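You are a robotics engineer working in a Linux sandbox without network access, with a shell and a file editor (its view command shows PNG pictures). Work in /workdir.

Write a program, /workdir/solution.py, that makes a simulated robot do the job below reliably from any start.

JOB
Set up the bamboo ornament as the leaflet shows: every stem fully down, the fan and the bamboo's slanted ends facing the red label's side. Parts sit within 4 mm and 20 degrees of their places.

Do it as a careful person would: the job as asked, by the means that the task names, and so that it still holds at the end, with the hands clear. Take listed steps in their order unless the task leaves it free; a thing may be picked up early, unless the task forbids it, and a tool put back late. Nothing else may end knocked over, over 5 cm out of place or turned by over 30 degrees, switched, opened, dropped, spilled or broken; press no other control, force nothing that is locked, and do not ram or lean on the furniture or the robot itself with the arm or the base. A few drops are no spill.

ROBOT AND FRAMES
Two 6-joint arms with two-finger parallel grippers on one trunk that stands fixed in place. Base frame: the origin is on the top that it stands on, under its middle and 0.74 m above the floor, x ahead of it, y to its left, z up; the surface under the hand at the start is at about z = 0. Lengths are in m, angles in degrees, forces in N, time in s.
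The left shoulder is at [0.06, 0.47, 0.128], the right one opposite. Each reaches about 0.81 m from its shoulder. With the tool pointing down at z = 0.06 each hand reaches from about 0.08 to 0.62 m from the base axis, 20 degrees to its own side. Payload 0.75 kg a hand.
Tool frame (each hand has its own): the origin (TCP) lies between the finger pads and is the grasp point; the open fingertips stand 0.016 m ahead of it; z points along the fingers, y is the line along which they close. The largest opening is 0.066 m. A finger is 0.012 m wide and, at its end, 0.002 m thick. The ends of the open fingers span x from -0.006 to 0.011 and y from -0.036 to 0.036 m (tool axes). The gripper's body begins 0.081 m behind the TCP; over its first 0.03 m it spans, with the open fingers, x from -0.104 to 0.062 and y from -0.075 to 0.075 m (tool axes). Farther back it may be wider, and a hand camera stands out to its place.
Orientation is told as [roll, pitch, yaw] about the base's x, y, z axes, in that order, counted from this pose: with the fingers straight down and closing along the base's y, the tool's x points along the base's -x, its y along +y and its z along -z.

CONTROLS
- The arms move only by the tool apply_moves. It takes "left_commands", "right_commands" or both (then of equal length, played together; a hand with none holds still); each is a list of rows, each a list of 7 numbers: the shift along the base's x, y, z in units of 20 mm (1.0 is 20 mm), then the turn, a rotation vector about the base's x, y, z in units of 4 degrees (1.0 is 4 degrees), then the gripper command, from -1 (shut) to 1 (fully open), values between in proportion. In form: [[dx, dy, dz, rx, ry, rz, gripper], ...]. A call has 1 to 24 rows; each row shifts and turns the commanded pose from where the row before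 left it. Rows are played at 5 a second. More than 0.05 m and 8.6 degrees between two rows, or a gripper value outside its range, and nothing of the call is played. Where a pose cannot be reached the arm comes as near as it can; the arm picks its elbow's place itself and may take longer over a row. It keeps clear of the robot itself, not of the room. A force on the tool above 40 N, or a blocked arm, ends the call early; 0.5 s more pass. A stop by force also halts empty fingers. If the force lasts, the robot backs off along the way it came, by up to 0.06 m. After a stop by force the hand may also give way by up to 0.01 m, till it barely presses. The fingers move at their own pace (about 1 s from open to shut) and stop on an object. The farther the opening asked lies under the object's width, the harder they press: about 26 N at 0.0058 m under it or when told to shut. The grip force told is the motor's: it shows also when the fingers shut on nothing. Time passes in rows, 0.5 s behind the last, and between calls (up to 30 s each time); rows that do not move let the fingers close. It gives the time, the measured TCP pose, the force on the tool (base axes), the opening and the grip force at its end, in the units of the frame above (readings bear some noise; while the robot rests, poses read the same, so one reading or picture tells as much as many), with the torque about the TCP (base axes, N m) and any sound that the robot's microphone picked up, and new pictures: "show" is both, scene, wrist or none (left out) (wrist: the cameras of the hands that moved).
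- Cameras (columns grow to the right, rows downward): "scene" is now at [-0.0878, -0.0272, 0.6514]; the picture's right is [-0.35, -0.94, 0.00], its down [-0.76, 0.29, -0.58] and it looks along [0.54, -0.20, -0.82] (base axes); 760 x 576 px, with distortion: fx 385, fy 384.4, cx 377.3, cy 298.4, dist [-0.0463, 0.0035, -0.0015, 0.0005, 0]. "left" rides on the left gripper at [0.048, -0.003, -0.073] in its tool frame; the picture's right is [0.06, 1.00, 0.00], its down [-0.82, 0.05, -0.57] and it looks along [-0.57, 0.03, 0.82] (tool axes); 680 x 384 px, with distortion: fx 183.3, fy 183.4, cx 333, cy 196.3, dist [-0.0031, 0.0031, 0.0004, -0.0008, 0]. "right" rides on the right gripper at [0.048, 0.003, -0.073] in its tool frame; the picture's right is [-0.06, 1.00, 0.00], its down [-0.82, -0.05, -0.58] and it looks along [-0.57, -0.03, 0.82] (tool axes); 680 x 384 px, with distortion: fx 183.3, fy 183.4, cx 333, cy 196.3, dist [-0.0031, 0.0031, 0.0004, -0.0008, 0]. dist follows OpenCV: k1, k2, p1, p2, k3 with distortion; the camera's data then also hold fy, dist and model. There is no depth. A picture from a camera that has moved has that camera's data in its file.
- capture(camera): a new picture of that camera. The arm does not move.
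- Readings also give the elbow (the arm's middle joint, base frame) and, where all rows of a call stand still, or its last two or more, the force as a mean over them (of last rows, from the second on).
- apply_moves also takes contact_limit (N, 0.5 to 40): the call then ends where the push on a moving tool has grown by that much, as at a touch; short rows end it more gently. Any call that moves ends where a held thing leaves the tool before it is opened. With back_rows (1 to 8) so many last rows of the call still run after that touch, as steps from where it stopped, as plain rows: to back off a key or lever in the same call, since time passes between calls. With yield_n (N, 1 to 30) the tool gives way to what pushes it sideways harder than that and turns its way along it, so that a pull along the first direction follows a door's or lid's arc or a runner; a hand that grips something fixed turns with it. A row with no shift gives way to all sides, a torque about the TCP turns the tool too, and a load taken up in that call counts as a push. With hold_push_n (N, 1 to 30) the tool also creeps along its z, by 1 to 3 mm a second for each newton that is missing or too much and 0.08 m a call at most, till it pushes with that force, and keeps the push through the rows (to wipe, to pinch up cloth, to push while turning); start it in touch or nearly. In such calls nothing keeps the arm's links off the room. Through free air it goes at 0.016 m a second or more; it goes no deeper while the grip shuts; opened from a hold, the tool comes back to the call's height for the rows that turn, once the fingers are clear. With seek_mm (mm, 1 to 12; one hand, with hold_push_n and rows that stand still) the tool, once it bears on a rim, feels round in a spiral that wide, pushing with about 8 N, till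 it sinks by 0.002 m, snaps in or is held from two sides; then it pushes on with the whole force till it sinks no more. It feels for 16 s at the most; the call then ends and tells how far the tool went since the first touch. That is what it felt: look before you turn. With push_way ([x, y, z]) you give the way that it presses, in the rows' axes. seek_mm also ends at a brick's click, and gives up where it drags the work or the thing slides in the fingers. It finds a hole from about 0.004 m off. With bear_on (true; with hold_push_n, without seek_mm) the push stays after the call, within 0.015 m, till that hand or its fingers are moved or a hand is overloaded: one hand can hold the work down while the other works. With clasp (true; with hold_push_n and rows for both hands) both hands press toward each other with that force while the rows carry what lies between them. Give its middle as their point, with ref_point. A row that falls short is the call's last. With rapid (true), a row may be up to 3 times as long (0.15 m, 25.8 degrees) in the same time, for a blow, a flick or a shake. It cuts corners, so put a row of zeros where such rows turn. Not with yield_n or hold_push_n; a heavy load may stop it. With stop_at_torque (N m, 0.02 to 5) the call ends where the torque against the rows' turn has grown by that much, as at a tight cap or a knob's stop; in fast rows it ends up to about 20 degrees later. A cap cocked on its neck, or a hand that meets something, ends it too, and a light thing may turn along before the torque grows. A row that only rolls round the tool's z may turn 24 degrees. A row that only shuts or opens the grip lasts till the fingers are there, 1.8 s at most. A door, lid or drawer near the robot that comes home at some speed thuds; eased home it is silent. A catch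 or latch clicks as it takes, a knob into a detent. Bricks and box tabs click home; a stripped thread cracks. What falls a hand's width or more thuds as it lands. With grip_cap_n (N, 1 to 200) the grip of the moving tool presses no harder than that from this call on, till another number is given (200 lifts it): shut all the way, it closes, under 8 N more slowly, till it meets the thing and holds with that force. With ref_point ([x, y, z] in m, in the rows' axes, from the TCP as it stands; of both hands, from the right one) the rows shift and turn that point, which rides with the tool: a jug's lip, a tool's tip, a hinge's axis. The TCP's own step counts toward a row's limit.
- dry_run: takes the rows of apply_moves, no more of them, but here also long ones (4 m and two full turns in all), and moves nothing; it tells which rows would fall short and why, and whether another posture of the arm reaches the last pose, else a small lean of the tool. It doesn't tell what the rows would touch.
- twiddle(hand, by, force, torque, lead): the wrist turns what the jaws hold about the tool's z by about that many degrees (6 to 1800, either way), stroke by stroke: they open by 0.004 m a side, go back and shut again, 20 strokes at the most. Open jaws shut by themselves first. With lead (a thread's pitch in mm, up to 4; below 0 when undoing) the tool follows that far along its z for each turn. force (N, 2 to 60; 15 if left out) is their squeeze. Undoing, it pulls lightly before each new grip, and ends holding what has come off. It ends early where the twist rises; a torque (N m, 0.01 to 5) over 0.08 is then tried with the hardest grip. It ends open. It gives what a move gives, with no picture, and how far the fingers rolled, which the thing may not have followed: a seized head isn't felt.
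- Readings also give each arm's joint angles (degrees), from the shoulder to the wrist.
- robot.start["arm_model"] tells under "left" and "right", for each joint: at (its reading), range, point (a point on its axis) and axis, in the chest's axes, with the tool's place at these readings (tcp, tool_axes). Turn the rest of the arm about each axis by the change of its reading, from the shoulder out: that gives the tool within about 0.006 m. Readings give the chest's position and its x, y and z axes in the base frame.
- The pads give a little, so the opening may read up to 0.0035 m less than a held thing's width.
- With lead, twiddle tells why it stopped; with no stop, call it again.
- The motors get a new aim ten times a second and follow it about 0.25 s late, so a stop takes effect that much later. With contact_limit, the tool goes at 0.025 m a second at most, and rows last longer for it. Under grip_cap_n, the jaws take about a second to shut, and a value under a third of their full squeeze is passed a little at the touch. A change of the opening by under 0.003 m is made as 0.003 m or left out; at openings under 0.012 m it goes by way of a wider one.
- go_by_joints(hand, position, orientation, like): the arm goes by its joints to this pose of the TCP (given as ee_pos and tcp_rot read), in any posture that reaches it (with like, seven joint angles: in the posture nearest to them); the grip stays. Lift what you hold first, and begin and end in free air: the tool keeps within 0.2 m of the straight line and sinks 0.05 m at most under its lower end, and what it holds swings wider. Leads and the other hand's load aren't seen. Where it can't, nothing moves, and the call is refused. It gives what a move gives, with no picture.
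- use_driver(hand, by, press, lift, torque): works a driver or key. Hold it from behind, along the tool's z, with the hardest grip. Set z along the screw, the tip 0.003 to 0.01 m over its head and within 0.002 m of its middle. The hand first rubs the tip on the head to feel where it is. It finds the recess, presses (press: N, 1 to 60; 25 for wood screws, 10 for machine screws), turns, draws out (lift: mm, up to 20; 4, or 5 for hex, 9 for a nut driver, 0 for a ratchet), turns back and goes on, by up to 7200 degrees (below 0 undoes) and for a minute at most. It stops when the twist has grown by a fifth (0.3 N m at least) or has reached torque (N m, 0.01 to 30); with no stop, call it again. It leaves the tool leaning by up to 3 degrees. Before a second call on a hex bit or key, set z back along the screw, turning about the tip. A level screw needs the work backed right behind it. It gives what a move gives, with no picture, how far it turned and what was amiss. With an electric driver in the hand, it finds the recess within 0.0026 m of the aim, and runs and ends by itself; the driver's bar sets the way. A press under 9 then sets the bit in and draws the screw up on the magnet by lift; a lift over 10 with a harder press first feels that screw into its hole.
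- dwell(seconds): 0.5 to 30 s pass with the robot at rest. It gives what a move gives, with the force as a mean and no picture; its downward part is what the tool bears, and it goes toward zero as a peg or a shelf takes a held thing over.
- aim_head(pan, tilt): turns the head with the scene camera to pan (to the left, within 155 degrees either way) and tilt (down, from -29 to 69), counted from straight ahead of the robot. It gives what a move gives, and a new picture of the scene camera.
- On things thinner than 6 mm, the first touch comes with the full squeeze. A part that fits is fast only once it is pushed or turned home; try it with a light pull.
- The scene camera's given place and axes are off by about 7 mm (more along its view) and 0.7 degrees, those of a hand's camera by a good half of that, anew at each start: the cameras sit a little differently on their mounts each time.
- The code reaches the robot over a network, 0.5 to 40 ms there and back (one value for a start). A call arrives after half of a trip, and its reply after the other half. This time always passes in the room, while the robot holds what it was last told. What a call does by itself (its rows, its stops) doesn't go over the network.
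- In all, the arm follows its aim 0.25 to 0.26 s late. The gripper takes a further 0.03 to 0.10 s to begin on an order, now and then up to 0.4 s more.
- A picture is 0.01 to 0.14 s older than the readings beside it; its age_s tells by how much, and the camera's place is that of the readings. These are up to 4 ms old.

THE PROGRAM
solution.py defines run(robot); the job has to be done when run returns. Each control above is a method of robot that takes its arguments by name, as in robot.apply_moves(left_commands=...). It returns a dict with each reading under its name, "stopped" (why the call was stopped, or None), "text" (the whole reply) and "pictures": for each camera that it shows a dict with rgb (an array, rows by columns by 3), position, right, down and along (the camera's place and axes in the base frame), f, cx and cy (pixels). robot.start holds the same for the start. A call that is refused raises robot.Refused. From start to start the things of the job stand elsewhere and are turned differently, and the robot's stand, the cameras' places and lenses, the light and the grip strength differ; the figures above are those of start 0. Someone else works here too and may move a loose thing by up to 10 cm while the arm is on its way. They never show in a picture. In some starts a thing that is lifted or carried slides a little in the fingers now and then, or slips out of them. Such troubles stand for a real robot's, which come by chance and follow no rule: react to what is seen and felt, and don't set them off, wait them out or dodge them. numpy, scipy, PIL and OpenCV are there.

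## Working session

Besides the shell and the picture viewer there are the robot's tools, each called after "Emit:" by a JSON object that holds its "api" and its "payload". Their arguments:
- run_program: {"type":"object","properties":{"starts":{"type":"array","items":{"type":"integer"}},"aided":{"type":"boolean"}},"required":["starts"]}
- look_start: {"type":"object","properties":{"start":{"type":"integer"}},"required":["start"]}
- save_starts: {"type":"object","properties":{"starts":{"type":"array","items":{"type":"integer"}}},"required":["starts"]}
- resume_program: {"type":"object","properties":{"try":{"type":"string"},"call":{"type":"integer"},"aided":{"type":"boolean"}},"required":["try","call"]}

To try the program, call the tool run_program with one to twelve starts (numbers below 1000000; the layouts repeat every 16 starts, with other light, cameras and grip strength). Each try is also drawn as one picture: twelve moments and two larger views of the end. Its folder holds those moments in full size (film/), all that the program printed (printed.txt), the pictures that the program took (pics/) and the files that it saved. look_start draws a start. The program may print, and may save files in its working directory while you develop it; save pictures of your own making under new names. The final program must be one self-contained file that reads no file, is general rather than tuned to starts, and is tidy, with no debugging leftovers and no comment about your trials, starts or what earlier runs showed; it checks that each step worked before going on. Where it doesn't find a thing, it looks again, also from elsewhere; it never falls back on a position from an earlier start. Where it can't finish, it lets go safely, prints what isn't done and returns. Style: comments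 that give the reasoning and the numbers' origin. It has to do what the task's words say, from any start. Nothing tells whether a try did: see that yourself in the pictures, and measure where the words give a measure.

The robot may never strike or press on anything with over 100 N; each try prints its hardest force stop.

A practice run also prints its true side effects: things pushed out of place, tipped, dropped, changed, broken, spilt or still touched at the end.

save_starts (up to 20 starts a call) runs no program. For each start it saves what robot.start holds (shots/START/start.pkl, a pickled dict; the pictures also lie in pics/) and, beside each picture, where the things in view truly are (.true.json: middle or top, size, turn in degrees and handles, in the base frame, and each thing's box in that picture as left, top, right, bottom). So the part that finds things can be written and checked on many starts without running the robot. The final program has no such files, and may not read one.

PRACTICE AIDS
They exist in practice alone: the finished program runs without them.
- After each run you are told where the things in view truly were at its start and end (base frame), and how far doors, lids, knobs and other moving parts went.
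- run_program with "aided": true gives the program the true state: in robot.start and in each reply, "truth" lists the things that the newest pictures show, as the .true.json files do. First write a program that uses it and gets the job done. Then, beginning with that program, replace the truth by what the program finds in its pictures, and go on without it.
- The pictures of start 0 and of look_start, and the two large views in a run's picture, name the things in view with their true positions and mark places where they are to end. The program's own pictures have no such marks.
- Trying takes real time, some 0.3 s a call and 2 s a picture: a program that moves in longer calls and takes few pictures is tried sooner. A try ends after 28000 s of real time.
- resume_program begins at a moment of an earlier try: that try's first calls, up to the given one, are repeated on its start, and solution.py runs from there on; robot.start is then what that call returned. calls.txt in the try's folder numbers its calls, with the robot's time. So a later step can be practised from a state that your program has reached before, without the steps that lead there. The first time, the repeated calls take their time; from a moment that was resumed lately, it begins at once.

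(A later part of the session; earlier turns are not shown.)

```bash
cd /workdir && cat src/g_find.py
```

```text
# ---------------------------------------------------------------- finding things by their colours

def bits_at(view, frames, points):
    """The view's colour bits (poses, points) where it shows these points of a thing."""
    seen_from = (inverse(view.camera) @ frames).astype(np.float32)
    x, y, z = (seen_from[:, i, :3] @ points.T + seen_from[:, i, 3:] for i in range(3))
    z = np.maximum(z, np.float32(1e-3))
    (fx, fy), (cx, cy), (width, height) = (
        v.tolist() for v in (view.lens.focal, view.lens.centre + 0.5, view.lens.size))
    return view.bits.ravel()[np.clip(y / z * fy + cy, 0, height - 1).astype(np.int32) * width
                             + np.clip(x / z * fx + cx, 0, width - 1).astype(np.int32)]


def agreement(look, frames, views, shown=None):
    """How well the views' colours bear out a thing at each of these poses: near 1 if each of its
    sections is seen in its colours, 0 if nothing is known, below 0 if they speak against it.
    Near views count most. `shown` may tell for each view which patches nothing else hides."""
    count, points = len(look.points), np.vstack([look.points, look.around])
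    right, wrong = np.zeros((2, len(frames), count), np.float32)
    filled, empty = np.zeros((2, len(frames), len(look.around)), np.float32)
    for n, view in enumerate(views):
        bits = bits_at(view, frames, points)
        bits, around = bits[:, :count], bits[:, count:]
        eyes = carry(inverse(frames), view.eye[None])[:, 0].astype(np.float32)
        distance = norm(eyes - look.points.mean(0))[:, None]
        trust = np.minimum(1, 0.22 / distance) ** 2
        facing = np.maximum(eyes @ look.areas.T - (look.points * look.areas).sum(1), 0) * (trust / distance)
        if shown is not None:
            facing *= shown[n]
        hit = bits & look.good > 0
        right += facing * hit
        wrong += facing * ((bits > 0) & ~hit & (bits & look.idle == 0))
        filled += trust * (around & look.colour > 0)
        empty += trust * ((around > 0) & (around & look.colour == 0))
    shares = (look.sections[:, None] == np.unique(look.sections)).astype(np.float32)
    shares /= norm(look.areas) @ shares
    right, wrong = right @ shares, wrong @ shares
    score = ((right - wrong) / (right + wrong + 0.04)).mean(1)
    if len(look.around):
        # A point beside the thing may lie before or behind it in most views, but not in all.
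        score -= 0.7 * np.clip((filled - 2 * empty) / (filled + empty + 0.1), 0, 1).mean(1)
    return score


class Guess:
    """What is expected of a pose before looking: a frame, and by how much (one sigma) it may be
    shifted along and turned about the axes of a pivot."""

    def __init__(self, frame, pivot, millimetres, degrees):
        self.frame, self.pivot = frame, pivot
        self.spread = np.r_[np.broadcast_to(millimetres, 3) * MM, np.broadcast_to(degrees, 3) * DEG]

    def frames(self, steps):
        """The poses that lie so many sigmas off."""
        return trued(self.pivot @ twist(steps * self.spread) @ inverse(self.pivot) @ self.frame)


def level_guess(frame, millimetres, degrees):
    return Guess(frame, frame, (millimetres, millimetres, 0), (0, 0, degrees))


def evolve(score, crowd, vary, rounds=12, size=150):
    """The best of a crowd that is thinned out and varied again and again, ever less."""
    scores = score(crowd)
    for scale, kept in zip(np.geomspace(1, 0.06, rounds), np.geomspace(size / 5, 4, rounds)):
        best = np.argsort(-scores)[:int(kept)]
        young = vary(crowd[np.resize(best, size)], scale)
        crowd, scores = np.concatenate([crowd[best], young]), np.r_[scores[best], score(young)]
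    return crowd[scores.argmax()]


def search_near(look, guess, views, rng, solids):
    """The pose near a guess that the colours bear out best, as steps of that guess."""
    shown = [view.sees(carry(guess.frame, look.points), solids) for view in views]

    def score(steps):
        return agreement(look, guess.frames(steps), views, shown) - 0.004 * (steps ** 2).sum(1)

    def vary(steps, scale):
        return steps + scale * rng.normal(0, 0.8, steps.shape) * (rng.random(steps.shape) < 0.6)

    return evolve(score, rng.normal(0, 1, (400, 6)) * np.linspace(0, 1.3, 400)[:, None], vary)


def search_level(look, views, places, yaws, rng):
    """The best pose on the table for a thing at or near one of the places (x, y), and its score."""
    def score(poses):
        return agreement(look, level_pose(*poses.T), views)

    def vary(poses, scale):
        return poses + scale * rng.normal(0, [10 * MM, 10 * MM, 8 * DEG], poses.shape)

    best = evolve(score, np.c_[places, yaws], vary)
    return level_pose(*best), score(best[None])[0]


# The space over the table in which parts are looked for, a point every centimetre.
SPACE = (grid(np.arange(-40, 680, 10), np.arange(-660, 260, 10), np.r_[8:160:12]) * MM).astype(np.float32)


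def likely_places(colour, views, others):
    """Points of SPACE, 2 cm apart, that most views show in this colour, the likeliest first."""
    right, wrong, hits = np.zeros((3, len(SPACE)), np.float32)
    for view in views:
        # Widened, as a thin thing would fall between the points.
        wide = cv2.dilate(view.bits & colour, np.ones((5, 5), np.uint8)) | view.bits & OPEN
        wide[[0, -1]] = wide[:, [0, -1]] = 0
        bits = lookup(wide, view.pixels(SPACE))
        hit, trust = bits & colour > 0, np.minimum(1, 0.22 / norm(SPACE - view.eye)) ** 2
        right, wrong, hits = right + trust * hit, wrong + trust * (bits == OPEN), hits + hit
    support = (right - 0.6 * wrong) / (right + wrong + 0.6) * (hits > 1)
    best = np.argsort(-support)[:8000]
    points = SPACE[best[support[best] > 0.1]]
    points, places = points[gaps(points, 0.0, others) > 5 * MM], []
    while len(points) and len(places) < 400:
        places.append(points[0])
        points = points[norm(points - points[0]) > 18 * MM]
    return np.array(places).reshape(-1, 3)


def search_part(kind, views, places, others, base, rng):
    """The likeliest pose of a part whose colour is at one of the places, and its score."""
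    hull = np.vstack([piece.points[::3] for piece in kind.look.pieces])
    core = along(Z, np.linspace(36, kind.length - 10, 6) * MM)[:, :3, 3]

    def rest(frames):
        """How far each is over what it could rest on (a top, a hole's floor), in mm."""
        lowest = carry(frames, hull)[..., 2].min(1) / MM
        on_base = np.abs(carry(inverse(base), frames[:, :3, 3])[:, :2]).max(1) < BASE_HALF * MM
        upright = frames[:, 2, 2] > 0.94
        return lowest - np.where(on_base, np.where(upright, HOLE_FLOOR, RIM_TOP), upright * STAND_FLOOR / 2)

    def score(frames):
        # It may also lean on something, so being off the ground costs only so much.
        adrift = np.maximum(np.minimum(rest(frames), 25), -rest(frames))
        overlap = np.maximum(4 * MM - gaps(carry(frames, core), 0.0, others).min(1), 0) / MM
        return agreement(kind.look, frames, views) - 0.015 * np.maximum(adrift - 3, 0) - 0.05 * overlap

    def vary(frames, scale):
        # About the heart or about the foot, as either may be known better than the other.
        pivots = along(Z, rng.choice([0, kind.heart], len(frames)) * MM)
        steps = rng.normal(0, [5 * MM] * 2 + [8 * MM] + [10 * DEG] * 2 + [50 * DEG], (len(frames), 6))
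        return frames @ pivots @ twist(scale * steps * (rng.random(steps.shape) < 0.5)) @ inverse(pivots)

    # It stands, or else it lies on its side or leans on something. The kale can stand on its head.
    found = []
    for tilts, count in ((0,), 600), ((45, 80, 85, 90, 180 if kind is KALE else 90), 1200):
        hearts = places[(rng.random(count) ** 2 * len(places)).astype(int)] + rng.normal(0, 4 * MM, (count, 3))
        frames = (shift(hearts) @ turn(Z, rng.uniform(0, 2 * np.pi, count))
                  @ turn(X, rng.choice(tilts, count) * DEG)
                  @ turn(Z, rng.uniform(0, 2 * np.pi, count)) @ along(Z, -kind.heart * MM))
        frames[::2, 2, 3] -= rest(frames[::2]) * MM
        found.append(evolve(score, frames, vary, rounds=13))
    return found, score(np.array(found))


# ---------------------------------------------------------------- measuring things by their outlines

def outline(look, frame, view):
    """Points on a thing's outlines in a view, with a row for each: its place in the thing's
    frame, the outward direction in the picture, and its piece's roughness, colours and tint."""
    seen_from = inverse(view.camera) @ frame
    eye, rows, polygons = inverse(seen_from)[:3, 3], [np.zeros((0, 11))], []
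    for piece in look.pieces:
        points = carry(seen_from, piece.points)
        pixels, shown = view.lens.pixels(points), points[:, 2] > 8 * MM
        if piece.normals is not None:
            shown &= (unit(eye - piece.points) * piece.normals).sum(1) > 0.12
            second = np.flatnonzero(shown & np.roll(shown, -1))
            first = (second + 1) % len(points)
        else:
            first = np.flatnonzero(shown)
            if len(first) > 2:
                first = first[cv2.convexHull(pixels[first].astype(np.float32), returnPoints=False)[:, 0]]
            second = np.roll(first, -1)
        if len(first) < 3:
            continue
        sides = pixels[second] - pixels[first]
        outward = unit(sides)[:, ::-1] * [1, -1]
        # A point every 2.5 pixels, as the middle of the piece is seen; 90 points at the most.
        pixel = norm(points.mean(0)) / view.lens.focal[0]
        ends = np.r_[0, np.cumsum(np.minimum(
            norm(sides), norm(piece.points[second] - piece.points[first]) / pixel))]
        count = int(np.clip(ends[-1] / 2.5, 4, 90))
        at = np.interp((np.arange(count) + 0.5) * ends[-1] / count, ends, np.arange(len(ends)))
        side, share = at.astype(int), at[:, None] % 1
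        hull = len(polygons) if piece.normals is None else -1
        rows.append(np.c_[piece.points[first[side]] * (1 - share) + piece.points[second[side]] * share,
                          outward[side], piece.colours[first[side]] & piece.colours[second[side]],
                          np.tile([piece.rough, *piece.tint, hull], (count, 1))])
        if hull >= 0:
            polygons.append((pixels[first], outward, piece.rough / pixel))
    rows = np.vstack(rows)
    pixels = view.lens.pixels(carry(seen_from, rows[:, :3]))
    keep = lookup(view.bits, pixels) > 0
    for n, (corners, outward, rough) in enumerate(polygons):
        inside = (pixels @ outward.T - (corners * outward).sum(1)).max(1) < 0.5 + rough
        keep &= ~inside | (rows[:, 10] == n) | (rows[:, 10] < 0)
    rows = rows[keep]
    return rows[:, :3], rows[:, 3:5], rows[:, 6], rows[:, 5].astype(np.uint16), rows[:, 7:10]


ACROSS = np.arange(-15, 15.1, 0.5)  # pixels across an outline at which its edge is looked for


def edge_profiles(view, line, outward, colours, tint):
    """Along the line through each point of an outline: how sharply the picture changes, and how
    much that looks like the edge of this thing. Its colours help but are not a must, since a
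    glossy skin mirrors its surroundings where it is seen at a slant."""
    sideways = (0.7 * outward[:, None, ::-1] * [1, -1]).astype(np.float32)
    rgb = sum(cv2.remap(view.rgb, line + n * sideways, None, cv2.INTER_LINEAR).astype(np.float32)
              for n in (-1, 0, 1)) / 3
    bits = lookup(view.bits, line)
    step = np.roll(rgb, 2, 1) - np.roll(rgb, -2, 1)
    change = np.where(colours[:, None], norm(step), np.maximum((step * tint[:, None]).sum(2), 0))
    own = bits & colours[:, None] > 0
    inside = sum(np.roll(own, n, 1) * 1.0 for n in (2, 3, 5)) / 3
    outside = sum(np.roll(own, -n, 1) * 1.0 for n in (3, 4, 6)) / 3
    contrast = change / (40 + np.minimum(np.roll(rgb, 3, 1), np.roll(rgb, -3, 1)).mean(2))
    likeness = np.tanh(1.5 * contrast) * np.where(colours[:, None], (0.3 + 0.8 * inside) * (1 - 0.75 * outside), 1)
    likeness *= ((change >= np.roll(change, 1, 1)) & (change > np.roll(change, -1, 1))
                 & (np.roll(bits, 2, 1) > 0) & (np.roll(bits, -2, 1) > 0) & (np.abs(ACROSS) < 12.5))
    return change, likeness


Fit = namedtuple("Fit", "frame steps count merit")
# Merit tells how well an outline lies on edges: over 0.6 for a true fit, mostly under 0.45 for a false one.
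FOUND, FAINT = 0.5, 0.27


class Fitter:
    """Fits a thing's outline to the edges in some views, near a guess. Solids may hide it.
    Edges that `known` things (look, frame) account for count for little: the rim of a hole is
    easily taken for the foot that hangs before it. Each view as a whole may be off by `wobble`."""

    Edges = namedtuple("Edges", "slopes magnify noise worth change likeness")

    def __init__(self, look, guess, views, solids, known=(), wobble=0.5 * MM):
        self.look, self.guess, self.views, self.solids, self.wobble = look, guess, views, solids, wobble
        self.explained = [view.edges_of(known) for view in views]

    def edges(self, steps):
        """A row for each outline point that shows at a pose. Its slopes tell how far it moves
        outward, in pixels, with each of the steps and with each view's wobble."""
        frames = self.guess.frames(steps + np.vstack([np.zeros(6), 0.01 * np.eye(6)]))
        blocks = []
        for n, view in enumerate(self.views):
            traits = outline(self.look, frames[0], view)
            free = view.sees(carry(frames[0], traits[0]), self.solids) if len(traits[0]) else []
            if not np.any(free):
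                continue
            points, outward, rough, colours, tint = (trait[free] for trait in traits)
            places = carry(frames, points)
            pixels = view.pixels(places)
            magnify = norm(view.pixels(places[0] + MM * unit(np.cross(
                places[0] - view.eye, outward[:, ::-1] * [1, -1] @ view.camera[:3, :2].T))) - pixels[0]) / MM
            slopes = np.zeros((len(points), 6 + 2 * len(self.views)))
            slopes[:, :6] = ((pixels[1:] - pixels[0]) * outward).sum(2).T / 0.01
            slopes[:, 6 + 2 * n:8 + 2 * n] = outward * self.wobble * magnify[:, None]
            line = (pixels[0][:, None] + outward[:, None] * ACROSS[:, None]).astype(np.float32)
            change, likeness = edge_profiles(view, line, outward, colours, tint)
            # Neighbouring points err alike, the more so on a ragged head: each counts for a share only.
            worth = np.where(rough < MM, 1 / 3, 1 / 12)
            blocks.append((slopes, magnify, np.hypot(0.35, rough * magnify), worth, change,
                           likeness * (1 - 0.85 * lookup(self.explained[n], line))))
        return self.Edges(*map(np.concatenate, zip(*blocks))) if blocks else None

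    @staticmethod
    def rewards(edges, width):
        """What each point gains by lying at each place on its line, if it may be off by `width`."""
        near = np.zeros(edges.likeness.shape)
        for n in range(-9, 10):
            near = np.maximum(near, np.roll(edges.likeness, n, 1) * np.exp(-0.5 * (n / 2 / width[:, None]) ** 2))
        return np.log1p(near / 0.25)

    def leap(self, steps, rng):
        """The best pose within the lines' reach, as far as the outline moves in proportion."""
        edges = self.edges(steps)
        if edges is None:
            return steps
        table = self.rewards(edges, np.hypot(edges.noise + 0.4, self.wobble * edges.magnify))
        slopes, starts = edges.slopes[:, :6], np.arange(len(table)) * len(ACROSS)

        def score(crowd):
            at = np.clip(2 * ((crowd - steps) @ slopes.T - ACROSS[0]) + 0.5, 0, len(ACROSS) - 1).astype(np.intp)
            return table.ravel()[starts + at] @ edges.worth - 0.5 * (crowd ** 2).sum(1)

        def vary(crowd, scale):
            # By about as many pixels in every direction, unless the guess is narrower than that.
            spread = np.linalg.inv(np.eye(6) + slopes.T @ slopes / len(slopes) / (2.5 * scale) ** 2)
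            return crowd + rng.normal(0, 1, crowd.shape) * rng.random((len(crowd), 1)) @ np.linalg.cholesky(spread).T

        return evolve(score, vary(np.tile(steps, (1500, 1)), 3), vary, size=300)

    def refine(self, steps=np.zeros(6), slack=1.2 * MM):
        """The fit nearest to a pose, which may be off by `slack`."""
        state = np.r_[steps, np.zeros(2 * len(self.views))]
        for reach in np.geomspace(slack, 0.3 * MM, 3):
            edges = self.edges(state[:6])
            if edges is None:
                return Fit(self.guess.frames(state[:6]), state[:6], 0, 0)
            rows, expected = np.arange(len(edges.noise)), edges.slopes[:, 6:] @ state[6:]
            width = np.hypot(edges.noise + 0.4, reach * edges.magnify)
            peak = (edges.likeness * np.exp(-0.5 * ((ACROSS - expected[:, None]) / width[:, None]) ** 2)).argmax(1)
            before, top, after = (edges.change[rows, np.clip(peak + n, 0, len(ACROSS) - 1)] for n in (-1, 0, 1))
            found = ACROSS[peak] + 0.25 * np.clip((after - before) / (2 * top - before - after + 1e-6), -1, 1)
            slopes, offsets = edges.slopes / edges.noise[:, None], (found - expected) / edges.noise
            move, likeness = np.zeros(len(state)), edges.likeness[rows, peak]
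            for tolerance in (width / edges.noise, (width / edges.noise + 1.5) / 2, 1.5):
                left = offsets - slopes @ move
                weight = edges.worth * np.minimum(1, 2 * likeness) / (1 + (left / tolerance) ** 2) ** 1.5
                normal = slopes.T * weight @ slopes + np.eye(len(state))
                move = np.linalg.solve(normal, slopes.T @ (weight * offsets) - state)
            state = state + move
        reward = np.log1p(likeness * np.exp(-0.5 * (left / 1.5) ** 2) / 0.25).mean()
        return Fit(self.guess.frames(state[:6]), state[:6], len(rows), reward - 0.006 * state @ state)

    def locate(self, rng, by_colour=False):
        """The best fit anywhere near the guess. A loose guess is first narrowed down by colour."""
        starts = [np.zeros(6)]
        if by_colour:
            starts.append(search_near(self.look, self.guess, self.views, rng, self.solids))
        best = max((self.refine(self.leap(steps, rng)) for steps in starts), key=lambda fit: fit.merit)
        for _ in range(2):
            best = max(best, self.refine(self.leap(best.steps, rng)), key=lambda fit: fit.merit)
        return best


def part_guess(kind, frame, millimetres, degrees, turning):
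    return Guess(frame, frame @ along(Z, kind.heart * MM), millimetres,
                 (degrees, degrees, turning if kind.faces else 0))


def best_views(views, points, count):
    """Those that have most of the points in the picture, and are nearest."""
    worth = np.array([view.covers(points).mean() / norm(view.eye - points.mean(0)) for view in views])
    return [views[n] for n in np.argsort(-worth)[:count] if worth[n] > 0]


def axis_points(kind, frame):
    return carry(frame, along(Z, np.linspace(25, kind.length, 5) * MM)[:, :3, 3])


def fit_standing(kind, frame, views, scene, others):
    """Fits a part near a frame. Few views leave its lean unsure, so standing plumb on the table
    or in a hole is tried as well, and taken unless it fits clearly worse."""
    views = best_views(views, axis_points(kind, frame), 5)
    fit = Fitter(kind.look, part_guess(kind, frame, 5, 7, 30), views, others).locate(scene.rng, by_colour=True)
    if fit.frame[2, 2] > 0.9:
        heart = carry(fit.frame, kind.heart * MM * Z[None])[0]
        floor = min((0, STAND_FLOOR, HOLE_FLOOR), key=lambda z: abs(z - fit.frame[2, 3] / MM))
        plumb = level_pose(*heart[:2], heading(fit.frame)) @ along(Z, floor * MM)
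        other = Fitter(kind.look, part_guess(kind, plumb, (3, 3, 2), 1, 15), views, others).locate(scene.rng)
        if other.merit > fit.merit - 0.04:
            return other
    return fit


def look_alikes(kind, frame):
    """The poses easily taken for this one: turned about its axis or, lying, end for end."""
    heart = along(Z, kind.heart * MM)
    rolls = np.arange(0, 360 / kind.faces, 90) if kind.faces else [0]
    return [frame @ heart @ turn(X, flip * DEG) @ turn(Z, roll * DEG) @ inverse(heart)
            for flip in ((0, 180) if frame[2, 2] < 0.5 else (0,)) for roll in rolls if flip or roll]


def find_part(kind, hint, views, scene):
    """Looks for a part at a hinted frame, if any, then anywhere among the things found so far. A
    candidate found by colour has to be borne out by its outline. Gives the best Fit, or None."""
    others = scene.things()
    fits = [] if hint is None else [fit_standing(kind, hint, views, scene, others)]
    rest = [view.without(scene.standing()) for view in views]
    places = likely_places(kind.colour, rest, others + FIXED)
    for _ in range(4):
        if not len(places) or any(fit.merit > 0.8 * kind.plain and fit.count > 40 for fit in fits):
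            break
        near = norm(places - places[0]) < 0.13
        frames, scores = search_part(kind, rest, places[near][:30], others + FIXED, scene.base, scene.rng)
        for frame, score in zip(frames, scores):
            if score > max(0, scores.max() - 0.15):
                fits.append(fit_standing(kind, frame, views, scene, others))
        places = places[~near]

    def best():
        return max((fit for fit in fits if fit.count > 40), key=lambda fit: fit.merit, default=None)

    if best() and best().merit < kind.plain:
        fits += [fit_standing(kind, frame, views, scene, others) for frame in look_alikes(kind, best().frame)]
    return best()


def find_block(look, views, middle, reach, scene, solids):
    """Looks for the base or a stand within reach of a point. Gives a Fit."""
    rng = scene.rng
    frame, _ = search_level(look, views, middle[:2] + rng.uniform(-reach, reach, (2500, 2)),
                            rng.uniform(-np.pi, np.pi, 2500), rng)
    views = best_views(views, carry(frame, look.points[::5]), 5)
    return Fitter(look, level_guess(frame, 5, 5), views, solids).locate(rng)


def find_stands(views, scene):
    """Looks for a stand under each upright part that is in none yet."""
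    for part in scene.standing():
        foot = part.point([0]) * [1, 1, 0]
        if part.upright and gaps(foot, 0.0, scene.things(part))[0] > 0:
            fits = {half: find_block(look, views, foot[0], 60 * MM, scene, scene.things())
                    for half, look in STANDS.items()}
            (x, y), fit = max(fits.items(), key=lambda item: item[1].merit)
            stand = Solid(fit.frame, (-x, x), (-y, y), (0, STAND_TOP))
            if fit.merit > FOUND and stand.distance(foot + 10 * MM * Z)[0] < -5 * MM:
                scene.stands[x, y] = stand


def find_leaflet(views, scene):
    """It leans at the table's far side and faces the robot."""
    rng = scene.rng
    frame, score = search_level(LEAFLET_LOOK, views, rng.uniform([0.3, -0.5], [0.65, 0.2], (3000, 2)),
                                rng.uniform(-130, -50, 3000) * DEG, rng)
    return frame if score > 0.3 else None


def borne_out(fit):
    return fit.merit > FOUND and fit.count > 30


def belied(fit):
    return fit.merit < 0.42 and fit.count > 40


def absent(part, fit, views, scene):
    """Whether both a fit near its place and the colours there speak against a part."""
    look, solids = part.kind.look, scene.things(part)
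    shown = [view.sees(carry(part.frame, look.points), solids) for view in views]
    return belied(fit) and agreement(look, part.frame[None], views, shown)[0] < 0.1


def track_base(views, scene):
    """Follows the base if it has been nudged or moved, and then corrects each view's camera by
    it, so that what is measured in them is true to the base's holes."""
    hiding = scene.things(base=False) + [solid for part in scene.parts if part.holder
                                         for solid in part.kind.solids(part.frame)]
    fit = Fitter(BASE_LOOK, level_guess(scene.base, 2, 1), views, hiding).refine(slack=4 * MM)
    if fit.count > 60 and fit.merit < 0.75:  # the base's outline is plainer than any part's
        other = find_block(BASE_LOOK, views, scene.base[:3, 3], 0.13, scene, hiding)
        if borne_out(other) and other.merit > fit.merit + 0.15:
            fit = other
    if borne_out(fit):
        scene.move_base(fit.frame)
    for view in views:
        seen = Fitter(BASE_LOOK, Guess(scene.base, view.camera, 0.8, 0.25), [view], hiding, wobble=0).refine()
        if borne_out(seen):
            view.camera = scene.base @ inverse(seen.frame) @ view.camera
    return borne_out(fit)


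def swing_way(part):
    """The direction in which a held part's foot moves if it swings about the line between the pads."""
    return unit(np.cross(part.holder.tool[:3, 1], part.frame[:3, 2]))


def swing_shows(part, view, solids):
    """Whether a view has a held part's lower stem in sight, and from across the way it can swing."""
    stem = part.point([4, 17, 30])
    return (view.covers(stem) & view.sees(stem, solids) & (np.abs(unit(stem - view.eye) @ swing_way(part)) < 0.8)).any()


def grip_guess(part, scale, swing):
    """A held part may have slid along the pads, and swung by so many degrees."""
    axis, across = part.frame[:3, 2], swing_way(part)
    pivot = pose(np.c_[across, np.cross(axis, across), axis],
                 part.point((part.holder.tool[:3, 3] - part.point(0)) @ axis / MM))
    return Guess(part.frame, pivot, (min(0.7 * swing, 7.5), 1.4 * scale, 3 * scale),
                 (1.6 * scale, swing, 6 * scale if part.kind.faces else 0))
```

```bash
cd /workdir && cat src/a_head.py src/c_parts.py src/f_scene.py
```

```text
from collections import namedtuple
from contextlib import suppress
from copy import copy

import cv2
import numpy as np
from scipy.ndimage import map_coordinates
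from scipy.optimize import least_squares
from scipy.spatial.distance import cdist
from scipy.spatial.transform import Rotation

MM, DEG = 1e-3, np.pi / 180
X, Y, Z = np.eye(3)
ORIGIN = np.eye(4)


class Trouble(Exception):
    """A step did not work; the caller looks again and tries anew."""


class NoWay(Trouble):
    """An arm cannot get to where it was sent; it has not set out."""


class Unseen(Trouble):
    """The pictures do not show a part in the fingers that should have it."""


# ---------------------------------------------------------------- poses
# A pose is a 4 x 4 matrix. All helpers also take stacks of them.

def pose(rotation=np.eye(3), position=(0, 0, 0)):
    rotation, position = np.asarray(rotation, float), np.asarray(position, float)
    T = np.zeros(np.broadcast_shapes(rotation.shape[:-2], position.shape[:-1]) + (4, 4))
    T[..., :3, :3], T[..., :3, 3], T[..., 3, 3] = rotation, position, 1
    return T


def shift(position):
    return pose(position=position)


def along(axis, distance):
    return shift(np.multiply.outer(distance, axis))


def turn(axis, angle):
    return twist(np.multiply.outer(angle, np.r_[0, 0, 0, axis]))


def twist(step):
    """The pose of a shift (first three numbers) and a rotation vector (last three)."""
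    step = np.asarray(step, float)
    rotation = Rotation.from_rotvec(step[..., 3:].reshape(-1, 3)).as_matrix()
    return pose(rotation.reshape(step.shape[:-1] + (3, 3)), step[..., :3])


def inverse(T):
    back = np.swapaxes(T[..., :3, :3], -1, -2)
    return pose(back, -(back @ T[..., :3, 3:])[..., 0])


def trued(T):
    """Rid of the rounding errors that would grow as poses are built on one another."""
    rotation = T[..., :3, :3]
    return pose(1.5 * rotation - 0.5 * rotation @ np.swapaxes(rotation, -1, -2) @ rotation, T[..., :3, 3])


def carry(T, points):
    """Points (..., n, 3) given in the frame T, in the frame that T is given in."""
    return points @ np.swapaxes(T[..., :3, :3], -1, -2) + T[..., None, :3, 3]


def difference(start, end):
    """The shift and the rotation vector, in base axes, that lead from one pose to another."""
    rotation = end[..., :3, :3] @ np.swapaxes(start[..., :3, :3], -1, -2)
    vector = Rotation.from_matrix(rotation.reshape(-1, 3, 3)).as_rotvec()
    return np.concatenate([end[..., :3, 3] - start[..., :3, 3],
                           vector.reshape(rotation.shape[:-2] + (3,))], -1)


def norm(v):
    return np.linalg.norm(v, axis=-1)


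def unit(v):
    return v / (norm(v)[..., None] + 1e-12)


def wrapped(angle):
    return (angle + np.pi) % (2 * np.pi) - np.pi


def heading(T):
    return np.arctan2(T[..., 1, 0], T[..., 0, 0])


def grid(*axes):
    """All combinations of the given values, one in each row."""
    return np.stack(np.meshgrid(*axes, indexing="ij"), -1).reshape(-1, len(axes)).astype(float)


# ---------------------------------------------------------------- the ornament
# Sizes in mm, measured on the parts. The base's frame lies on the table under its middle with
# the red label toward -y. A part's frame lies in its foot with z along its stem; the fan and the
# bamboos' slanted ends face its -y, so a part in its place is turned just like the base.
BASE_HALF, BASE_TOP, RIM_TOP, HOLE_FLOOR = 75, 65, 68, 35
HOLE_DEPTH = BASE_TOP - HOLE_FLOOR
STEM, CANE = 5.8, 13.8  # radii of the sprigs' stems and of the bamboos
HOLES = MM * np.array([(17, 5), (-17, 5), (0, 40), (-51, 44), (51, 44),
                       (55, -8), (-55, -8), (28, -46), (-28, -46)])
HOLE_RADII = MM * np.array([14.4] * 3 + [6.4] * 6)
HOLE_MOUTHS = np.c_[HOLES, np.full(len(HOLES), BASE_TOP * MM)]


CUT, BORE = 40, 9.3  # the slanted end's drop from back to front, and the radius of its hollow
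STEM_PROFILE = [(0, 4.6), (1.5, STEM), (52, STEM)]


class Kind:
    """A sort of part: a round stem up to the neck, and above it a head of the given radius.
    `faces` is the number of its sides that may face the label; 0 if that does not matter.
    `holds` lists where the fingers may take it: (height, half its thickness there).
    `plain` is the usual merit of its outline's fit where it stands or lies free."""

    faces, depth, plain = 0, None, 0.75

    def __init__(self, name, length, neck, stem, head, colour):
        self.name, self.length, self.neck, self.stem, self.head = name, length, neck, stem, head
        self.colour, self.look = colour, Look(colour)
        self.heart = (neck + length) / 2  # the middle of what has that colour
        self.holds = [(height, stem) for height in np.r_[neck - 8:14:-13]]

    def add_stem(self, head_colours):
        # Its lowest 30 mm may be in a hole, so wood says nothing there.
        self.look.add_round_patches(0, [(0, STEM), (30, STEM)], 4, BROWN, head_colours | WOOD)
        self.look.add_round_patches(0, [(30, STEM), (52, STEM)], 5, BROWN, head_colours)
        self.look.add_piece(np.vstack([ring(r, z) for z, r in STEM_PROFILE]), 0.15, BROWN | DARK)

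    def stem_balls(self):
        return [(0, 0, z, self.stem) for z in np.arange(self.stem, self.neck, self.stem + 3)]


class Bamboo(Kind):
    faces = 1

    def __init__(self, name, length):
        super().__init__(name, length, length - CUT, CANE, CANE, GREEN)
        self.heart = length / 2 - 5
        self.holds = [(height, CANE) for height in np.r_[self.neck + 1:14:-14]]
        slope, middle = 1.48, length - CUT / 2
        normal = unit(np.array([0, -slope, 1]))
        waist = (self.neck + 15) / 2
        self.look.add_round_patches(0, [(0, CANE), (30, CANE)], 4, GREEN, WOOD | PALE)
        self.look.add_round_patches(0, [(30, CANE), (waist, CANE)], 5, GREEN)
        self.look.add_round_patches(1, [(waist, CANE), (self.neck - 10, CANE)], 5, GREEN)
        self.look.add_round_patches(2, [(self.neck - 10, CANE), (length, CANE)], 10, GREEN,
                                    keep=lambda p: p[:, 2] < middle + slope * p[:, 1] - 2)
        self.look.add_patches(2, ring(11.6, middle, 14, slope), 60 * normal, WOOD | PALE)
        self.look.add_patches(2, ring(5.5, middle, 6, slope), 60 * normal, WOOD | BROWN | PRINT, DARK)
        self.look.add_around(ring(CANE + 8, 45, 5), ring(8, length + 2, 6, slope), ring(8, length + 15, 6))
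        rim = ring(CANE, middle, 24, slope)
        # Rings along its length keep its sides in the outline where one end is behind the camera.
        tube = np.vstack([ring(CANE - 1.4, 0)] + [ring(CANE - 0.2, z) for z in np.r_[1.5:self.neck:35]])
        self.look.add_piece(np.vstack([tube, rim]), 0.3,
                            np.repeat([GREEN, GREEN | WOOD | PALE], [len(tube), len(rim)]))
        self.look.add_piece(rim, 0.3, WOOD | PALE, normals=normal)
        self.look.add_piece(ring(BORE, middle, 24, slope), 0.2, tint=DARKER, normals=normal)
        for node in np.r_[length - 54:HOLE_DEPTH:-55]:  # light bands, 4 mm wide
            for z, sense in (node - 2, 1), (node + 2, -1):
                self.look.add_piece(ring(CANE, z)[::sense], 0.3, tint=YELLOWER, normals=ring(1, 0)[::sense])

    def solids(self, frame):
        return [cylinder(frame, CANE, (0, self.length), slant=CUT)]

    def balls(self):
        """(n, 4) in the part's frame, the foot first."""
        return MM * np.array(self.stem_balls() + [(0, 0, self.neck + 2, CANE),
                                                  (0, 4, self.length - 22, 11), (0, 8, self.length - 8, 7)])


class Sprig(Kind):
    """Its head is given as a profile [(z, radius)]."""

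    def __init__(self, name, profile, colour, plain, other_colours=0, rough=1.8):
        super().__init__(name, profile[-1][0], profile[0][0], STEM, max(r for _, r in profile), colour)
        self.plain = plain
        self.add_stem(colour | other_colours)
        low, high = profile[1][0] + 4, profile[-2][0] - 5  # where its sides run about parallel
        self.holds += [(height, self.head) for height in np.linspace(low, high, 1 + (high - low) // 10)]
        profile = [(self.neck, 0)] + profile + [(self.length, 0)]
        shade = DARK * (colour == NEEDLES)  # dark needles lose their hue
        self.look.add_round_patches(1, profile[:4], 7, colour | other_colours, shade)
        self.look.add_round_patches(2, profile[3:], 7, colour, other_colours | shade)
        self.look.add_around(ring(self.head + 7, self.heart, 8), ring(6, self.length + 8, 3),
                             ring(12, self.neck - 10, 3))
        self.look.add_piece(np.vstack([ring(r, z) for z, r in profile[1:-1]]), rough, colour | other_colours)

    def solids(self, frame):
        return [cylinder(frame, STEM, (0, self.neck + 4)),
                cylinder(frame, self.head, (self.neck, self.length), dome=7)]

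    def balls(self):
        end = min(self.head, (self.length - self.neck) / 2)
        return MM * np.array(self.stem_balls() + [
            (0, 0, z, self.head) for z in np.linspace(self.neck + end, self.length - end, 4)])


class Fan(Kind):
    """A plate, `depth` thick either way: a sector of 40 mm radius and 86 degrees from the stem's
    top, with a red sun on both faces."""

    faces, depth = 2, 2

    def __init__(self, name):
        super().__init__(name, 90, 56, STEM, 27, GOLD)
        self.add_stem(GOLD | RED)
        self.heart = 76
        self.holds += [(72, self.depth), (80, self.depth)]
        radius, angle = grid([15, 22, 29, 36], np.linspace(-36, 36, 6) * DEG).T
        arc = np.linspace(-43, 43, 9) * DEG
        rim = np.c_[39 * np.sin(arc), 0 * arc, 50 + 39 * np.cos(arc)]
        for side in (-1, 1):
            points = np.c_[radius * np.sin(angle), 0 * angle + 2 * side, 50 + radius * np.cos(angle)]
            sun = np.hypot(points[:, 0], points[:, 2] - 76) < 7.3
            areas = np.outer(radius * 1.75, side * Y)
            self.look.add_patches(1, points[~sun], areas[~sun], GOLD, RED)
            self.look.add_patches(2, ring(4, 0, 5)[:, [0, 2, 1]] + [0, 2 * side, 76], 30 * side * Y, RED)
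        self.look.add_patches(1, rim, 35 * (rim - 50 * Z) / 40, GOLD, WOOD)
        self.look.add_around(rim * 1.2 - 10 * Z, grid([-12, 12], [-12, 12], [76]), ring(18, 52, 4))
        plate = np.vstack([rim, [(-4, 0, 55.5), (4, 0, 55.5)]])
        self.look.add_piece(np.vstack([plate - 1.7 * Y, plate + 1.7 * Y]), 0.5, GOLD)

    def solids(self, frame):
        thick = (-self.depth, self.depth)
        return [cylinder(frame, STEM, (0, self.neck)), Solid(frame, (-16, 16), thick, (self.neck, 90)),
                Solid(frame, (-self.head, self.head), thick, (68, 85))]

    def balls(self):
        return MM * np.array(self.stem_balls() + [(0, 0, 68, 9)]
                             + [(x, 0, 85 - x * x / 60, 6) for x in range(-22, 23, 11)])


SHORT, MIDDLE, TALL = Bamboo("short bamboo", 125), Bamboo("middle bamboo", 155), Bamboo("tall bamboo", 185)
PINE = Sprig("pine sprig", [(60, 4), (78, 12.5), (95, 14), (114, 13.5), (126, 6)], NEEDLES, 1.05)
BERRY = Sprig("berry sprig", [(61, 6), (68, 12.8), (90, 13), (103, 12.5), (115, 5)], RED, 1.15)
PLUM = Sprig("plum blossom sprig", [(62, 5), (69, 10.5), (95, 11), (116, 10.5), (124, 5)], PINK, 0.82)
KALE = Sprig("kale rosette", [(50, 14.5), (58, 20.7), (66, 21.5), (73, 15.5), (77, 8)], PURPLE, 1.2, NEEDLES, 1.2)
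FAN = Fan("gold fan")
ORDER = [SHORT, MIDDLE, TALL, PINE, PINE, BERRY, PLUM, FAN, KALE]  # the leaflet's, and HOLES'


def block_look(half_x, half_y, height):
    """The outline of a wooden block and of its top."""
    look = Look(WOOD)
    look.add_around(grid([-half_x - 8, half_x + 8], np.linspace(-half_y, half_y, 5), [height]),
                    grid(np.linspace(-half_x, half_x, 5), [-half_y - 8, half_y + 8], [height]))
    top = grid([-half_x, half_x], [-half_y, half_y], [height])[[0, 2, 3, 1]]
    look.add_piece(np.vstack([top, top * [1, 1, 0]]), 0.5, WOOD | PALE | BROWN | GOLD)
    look.add_piece(top, 0.25, WOOD | PALE, normals=Z)
    return look


def base_look():
    look = block_look(BASE_HALF, BASE_HALF, RIM_TOP)
    for quarter in range(4):
        side = turn(Z, quarter * 90 * DEG)
        wall = side @ shift(-BASE_HALF * Y) @ turn(X, 90 * DEG)
        look.add_flat_patches(0, side @ shift(RIM_TOP * Z), (-75, 68), (-74, -68), 14, WOOD, PART_COLOURS)
        look.add_flat_patches(1, side @ shift(BASE_TOP * Z), (-62, 62), (-66, -56), 20, PALE | WOOD, PART_COLOURS)
        look.add_flat_patches(2, wall, (-75, 75), (2, 14), 20, WOOD | GOLD | BROWN)
        look.add_flat_patches(3, wall, (-24, 24), (24, 44), 12, WOOD | GOLD | BROWN if quarter else RED)
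    for mouth, radius in zip(HOLE_MOUTHS / MM, HOLE_RADII / MM):
        look.add_patches(4, mouth + ring(0.5 * radius, 0, 3), 50 * Z, DARK | BROWN | PART_COLOURS)
        look.add_piece(mouth + ring(radius, 0), 0.1, tint=DARKER, normals=Z)
    return look


STAND_TOP, STAND_FLOOR = 28, 6


def stand_look(half_x, half_y):
    look = block_look(half_x, half_y, STAND_TOP)
    look.add_flat_patches(0, shift(STAND_TOP * Z), (-half_x, half_x), (-half_y, half_y), 11,
                          WOOD, PART_COLOURS | BROWN)
    return look


# The leaflet's frame lies in the middle of its lower edge, its face toward -y.
LEAFLET_HALF, LEAFLET_SLOPE, LEAFLET_LEAN = 210, 300, 28 * DEG


def leaflet_look():
    """Its three brown pictures, and the blank paper around them."""
    look, sheet = Look(), shift([-5, 0, 0]) @ turn(X, 90 * DEG - LEAFLET_LEAN)
    for x, y in ((92, 190), (20, 120)), ((-12, 55), (25, 55)), ((-188, -128), (168, 212)):
        look.add_flat_patches(0, sheet, x, y, 14, PRINT, PART_COLOURS)
    for x, y in (((-205, 205), (3, 14)), ((66, 84), (14, 125)), ((196, 208), (14, 280)),
                 ((-40, -22), (14, 135)), ((-208, -198), (14, 240)), ((-205, -120), (226, 238)),
                 ((-205, 205), (140, 148))):
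        look.add_flat_patches(1, sheet, x, y, 16, PALE)
    return look


BASE_LOOK, LEAFLET_LOOK = base_look(), leaflet_look()
STANDS = {half: stand_look(*half) for half in ((83, 64), (64, 64))}  # the bamboos', the sprigs'


# ---------------------------------------------------------------- what stands on the table

class Part:
    def __init__(self, kind, frame=None):
        self.kind = kind
        self.place = frame  # its frame, unless it is held; while it is lost, its last known one
        self.lost = frame is None
        self.holder = None  # the Arm that has it; then `grip` is its frame in the tool's
        self.grip = None

    @property
    def frame(self):
        return self.holder.tool @ self.grip if self.holder else self.place

    def put(self, frame):
        self.place, self.lost = trued(frame), False
        if self.holder:
            self.grip = inverse(self.holder.tool) @ self.place

    def pass_to(self, arm):
        """Notes that this arm now has it, or none."""
        frame = self.frame
        if self.holder:
            self.holder.load = None
        self.holder = arm
        if arm:
            arm.load = self
        self.put(frame)

    def balls_in(self, frame):
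        balls = self.kind.balls()
        return np.c_[carry(frame, balls[:, :3]), balls[:, 3]]

    def point(self, height):
        """A point of its axis, so many mm over its foot."""
        return self.frame[:3, 3] + np.multiply.outer(np.multiply(height, MM), self.frame[:3, 2])

    @property
    def upright(self):
        return self.frame[2, 2] > 0.94


# The fingertips may come close to the table for a thing that lies there: it counts as lower then.
TABLE, LOW_TABLE = (Solid(ORIGIN, (-1000, 1500), (-1500, 1500), (-200, top)) for top in (0, -5))
# The robot's own mast and arm bases, and the neighbouring work place with its leads, boxes and
# chart, which is simply kept out of. It starts 0.15 m to the robot's left at the nearest.
FIXED = [cylinder(ORIGIN, 58, (0, 60)), cylinder(shift([-0.01, 0, 0]), 45, (0, 300)),
         Solid(ORIGIN, (-160, 20), (-70, 70), (300, 750))]
for _shoulder in SHOULDERS.values():
    FIXED += [cylinder(shift(_shoulder * [1, 1, 0]), 112, (0, 22)),
              cylinder(shift(_shoulder * [1, 1, 0]), 72, (0, 160))]
NEIGHBOUR = [Solid(ORIGIN, (150, 410), (185, 900), (0, 16)),
             Solid(ORIGIN, (390, 800), (150, 900), (0, 105)),
             Solid(ORIGIN, (500, 800), (270, 900), (0, 330))]
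# Till the table has been looked over, all of it counts as covered with things as high as a
# sprig in its stand, its middle as high as the tall bamboo, and its far side as the leaflet.
UNSEEN = [Solid(ORIGIN, (-50, 800), (-750, 200), (0, 135)),
          Solid(ORIGIN, (120, 800), (-300, 200), (0, 195)),
          Solid(ORIGIN, (470, 800), (-550, 150), (0, 270))]


class Scene:
    def __init__(self):
        self.rng = np.random.default_rng(0)
        self.base = None      # its pose
        self.leaflet = None   # its pose
        self.stands = {}      # a solid for each of STANDS
        self.parts = [Part(kind) for kind in ORDER]
        self.unseen = UNSEEN  # where there may be things not yet found
        self.sought = []      # the parts that the last search did not find

    @property
    def unsure(self):
        """Whether a part has gone missing and has not been looked for since."""
        return any(part.lost and part not in self.sought for part in self.parts)

    def mind_the_lost(self):
        """Keeps the arms above wherever a lost part may be: within 0.2 m of its last place, since
        things are moved by 0.1 m and may roll on, or anywhere if it was never seen."""
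        self.sought = [part for part in self.parts if part.lost]
        self.unseen = UNSEEN[-1:] if self.leaflet is None else []
        for part in self.sought:
            height = (0, part.kind.length + STAND_FLOOR)
            self.unseen.append(Solid(ORIGIN, (-50, 800), (-750, 200), height) if part.place is None
                               else cylinder(shift(part.place[:3, 3] * [1, 1, 0]), 200, height))

    def standing(self, without=None):
        """The parts whose places are known and that no hand holds."""
        return [part for part in self.parts if not (part is without or part.lost or part.holder)]

    def things(self, without=None, base=True):
        """The solids of all that has been found, which may hide something or be in the way."""
        found = list(self.stands.values())
        if base and self.base is not None:
            found.append(Solid(self.base, (-BASE_HALF, BASE_HALF), (-BASE_HALF, BASE_HALF), (0, RIM_TOP)))
        if self.leaflet is not None:
            found += leaflet_solids(self.leaflet)
        return found + [solid for part in self.standing(without) for solid in part.kind.solids(part.frame)]

    def looks(self, without=None):
        return [(BASE_LOOK, self.base)] + [(part.kind.look, part.frame) for part in self.standing(without)]

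    def obstacles(self, without=None, table=TABLE):
        return self.things(without) + FIXED + NEIGHBOUR + self.unseen + [table]

    def seat(self, hole):
        """The frame of a part that stands fully down in a hole."""
        return self.base @ shift([*HOLES[hole], HOLE_FLOOR * MM])

    def hole_of(self, part):
        """The number of the base's hole that a part stands in, or None."""
        if part.lost or part.holder or not part.upright:
            return None
        foot = carry(inverse(self.base), part.point([0]))[0]
        apart = norm(HOLES - foot[:2])
        return apart.argmin() if apart.min() < 7 * MM and foot[2] < (BASE_TOP - 5) * MM else None

    def part_in(self, hole):
        return next((part for part in self.parts if self.hole_of(part) == hole), None)

    def move_base(self, frame):
        for part in self.parts:
            if self.hole_of(part) is not None:
                part.put(frame @ inverse(self.base) @ part.frame)
        self.base = frame

    def done(self, hole):
        """Whether the hole's part is in it, within the job's 4 mm and 20 degrees less a reserve
        for the error in measuring."""
        part = self.part_in(hole)
        if part is None or part.kind is not ORDER[hole]:
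            return False
        turned = wrapped((heading(part.frame) - heading(self.base)) * part.kind.faces)
        return part.frame[2, 3] < (HOLE_FLOOR + 3.5) * MM and abs(turned) <= 14 * DEG * part.kind.faces


def leaflet_solids(frame):
    return [Solid(frame @ turn(X, -LEAFLET_LEAN), (-LEAFLET_HALF, LEAFLET_HALF), (0, 40),
                  (0, LEAFLET_SLOPE)),
            Solid(frame, (-LEAFLET_HALF, LEAFLET_HALF), (60, 195), (0, 110))]
```

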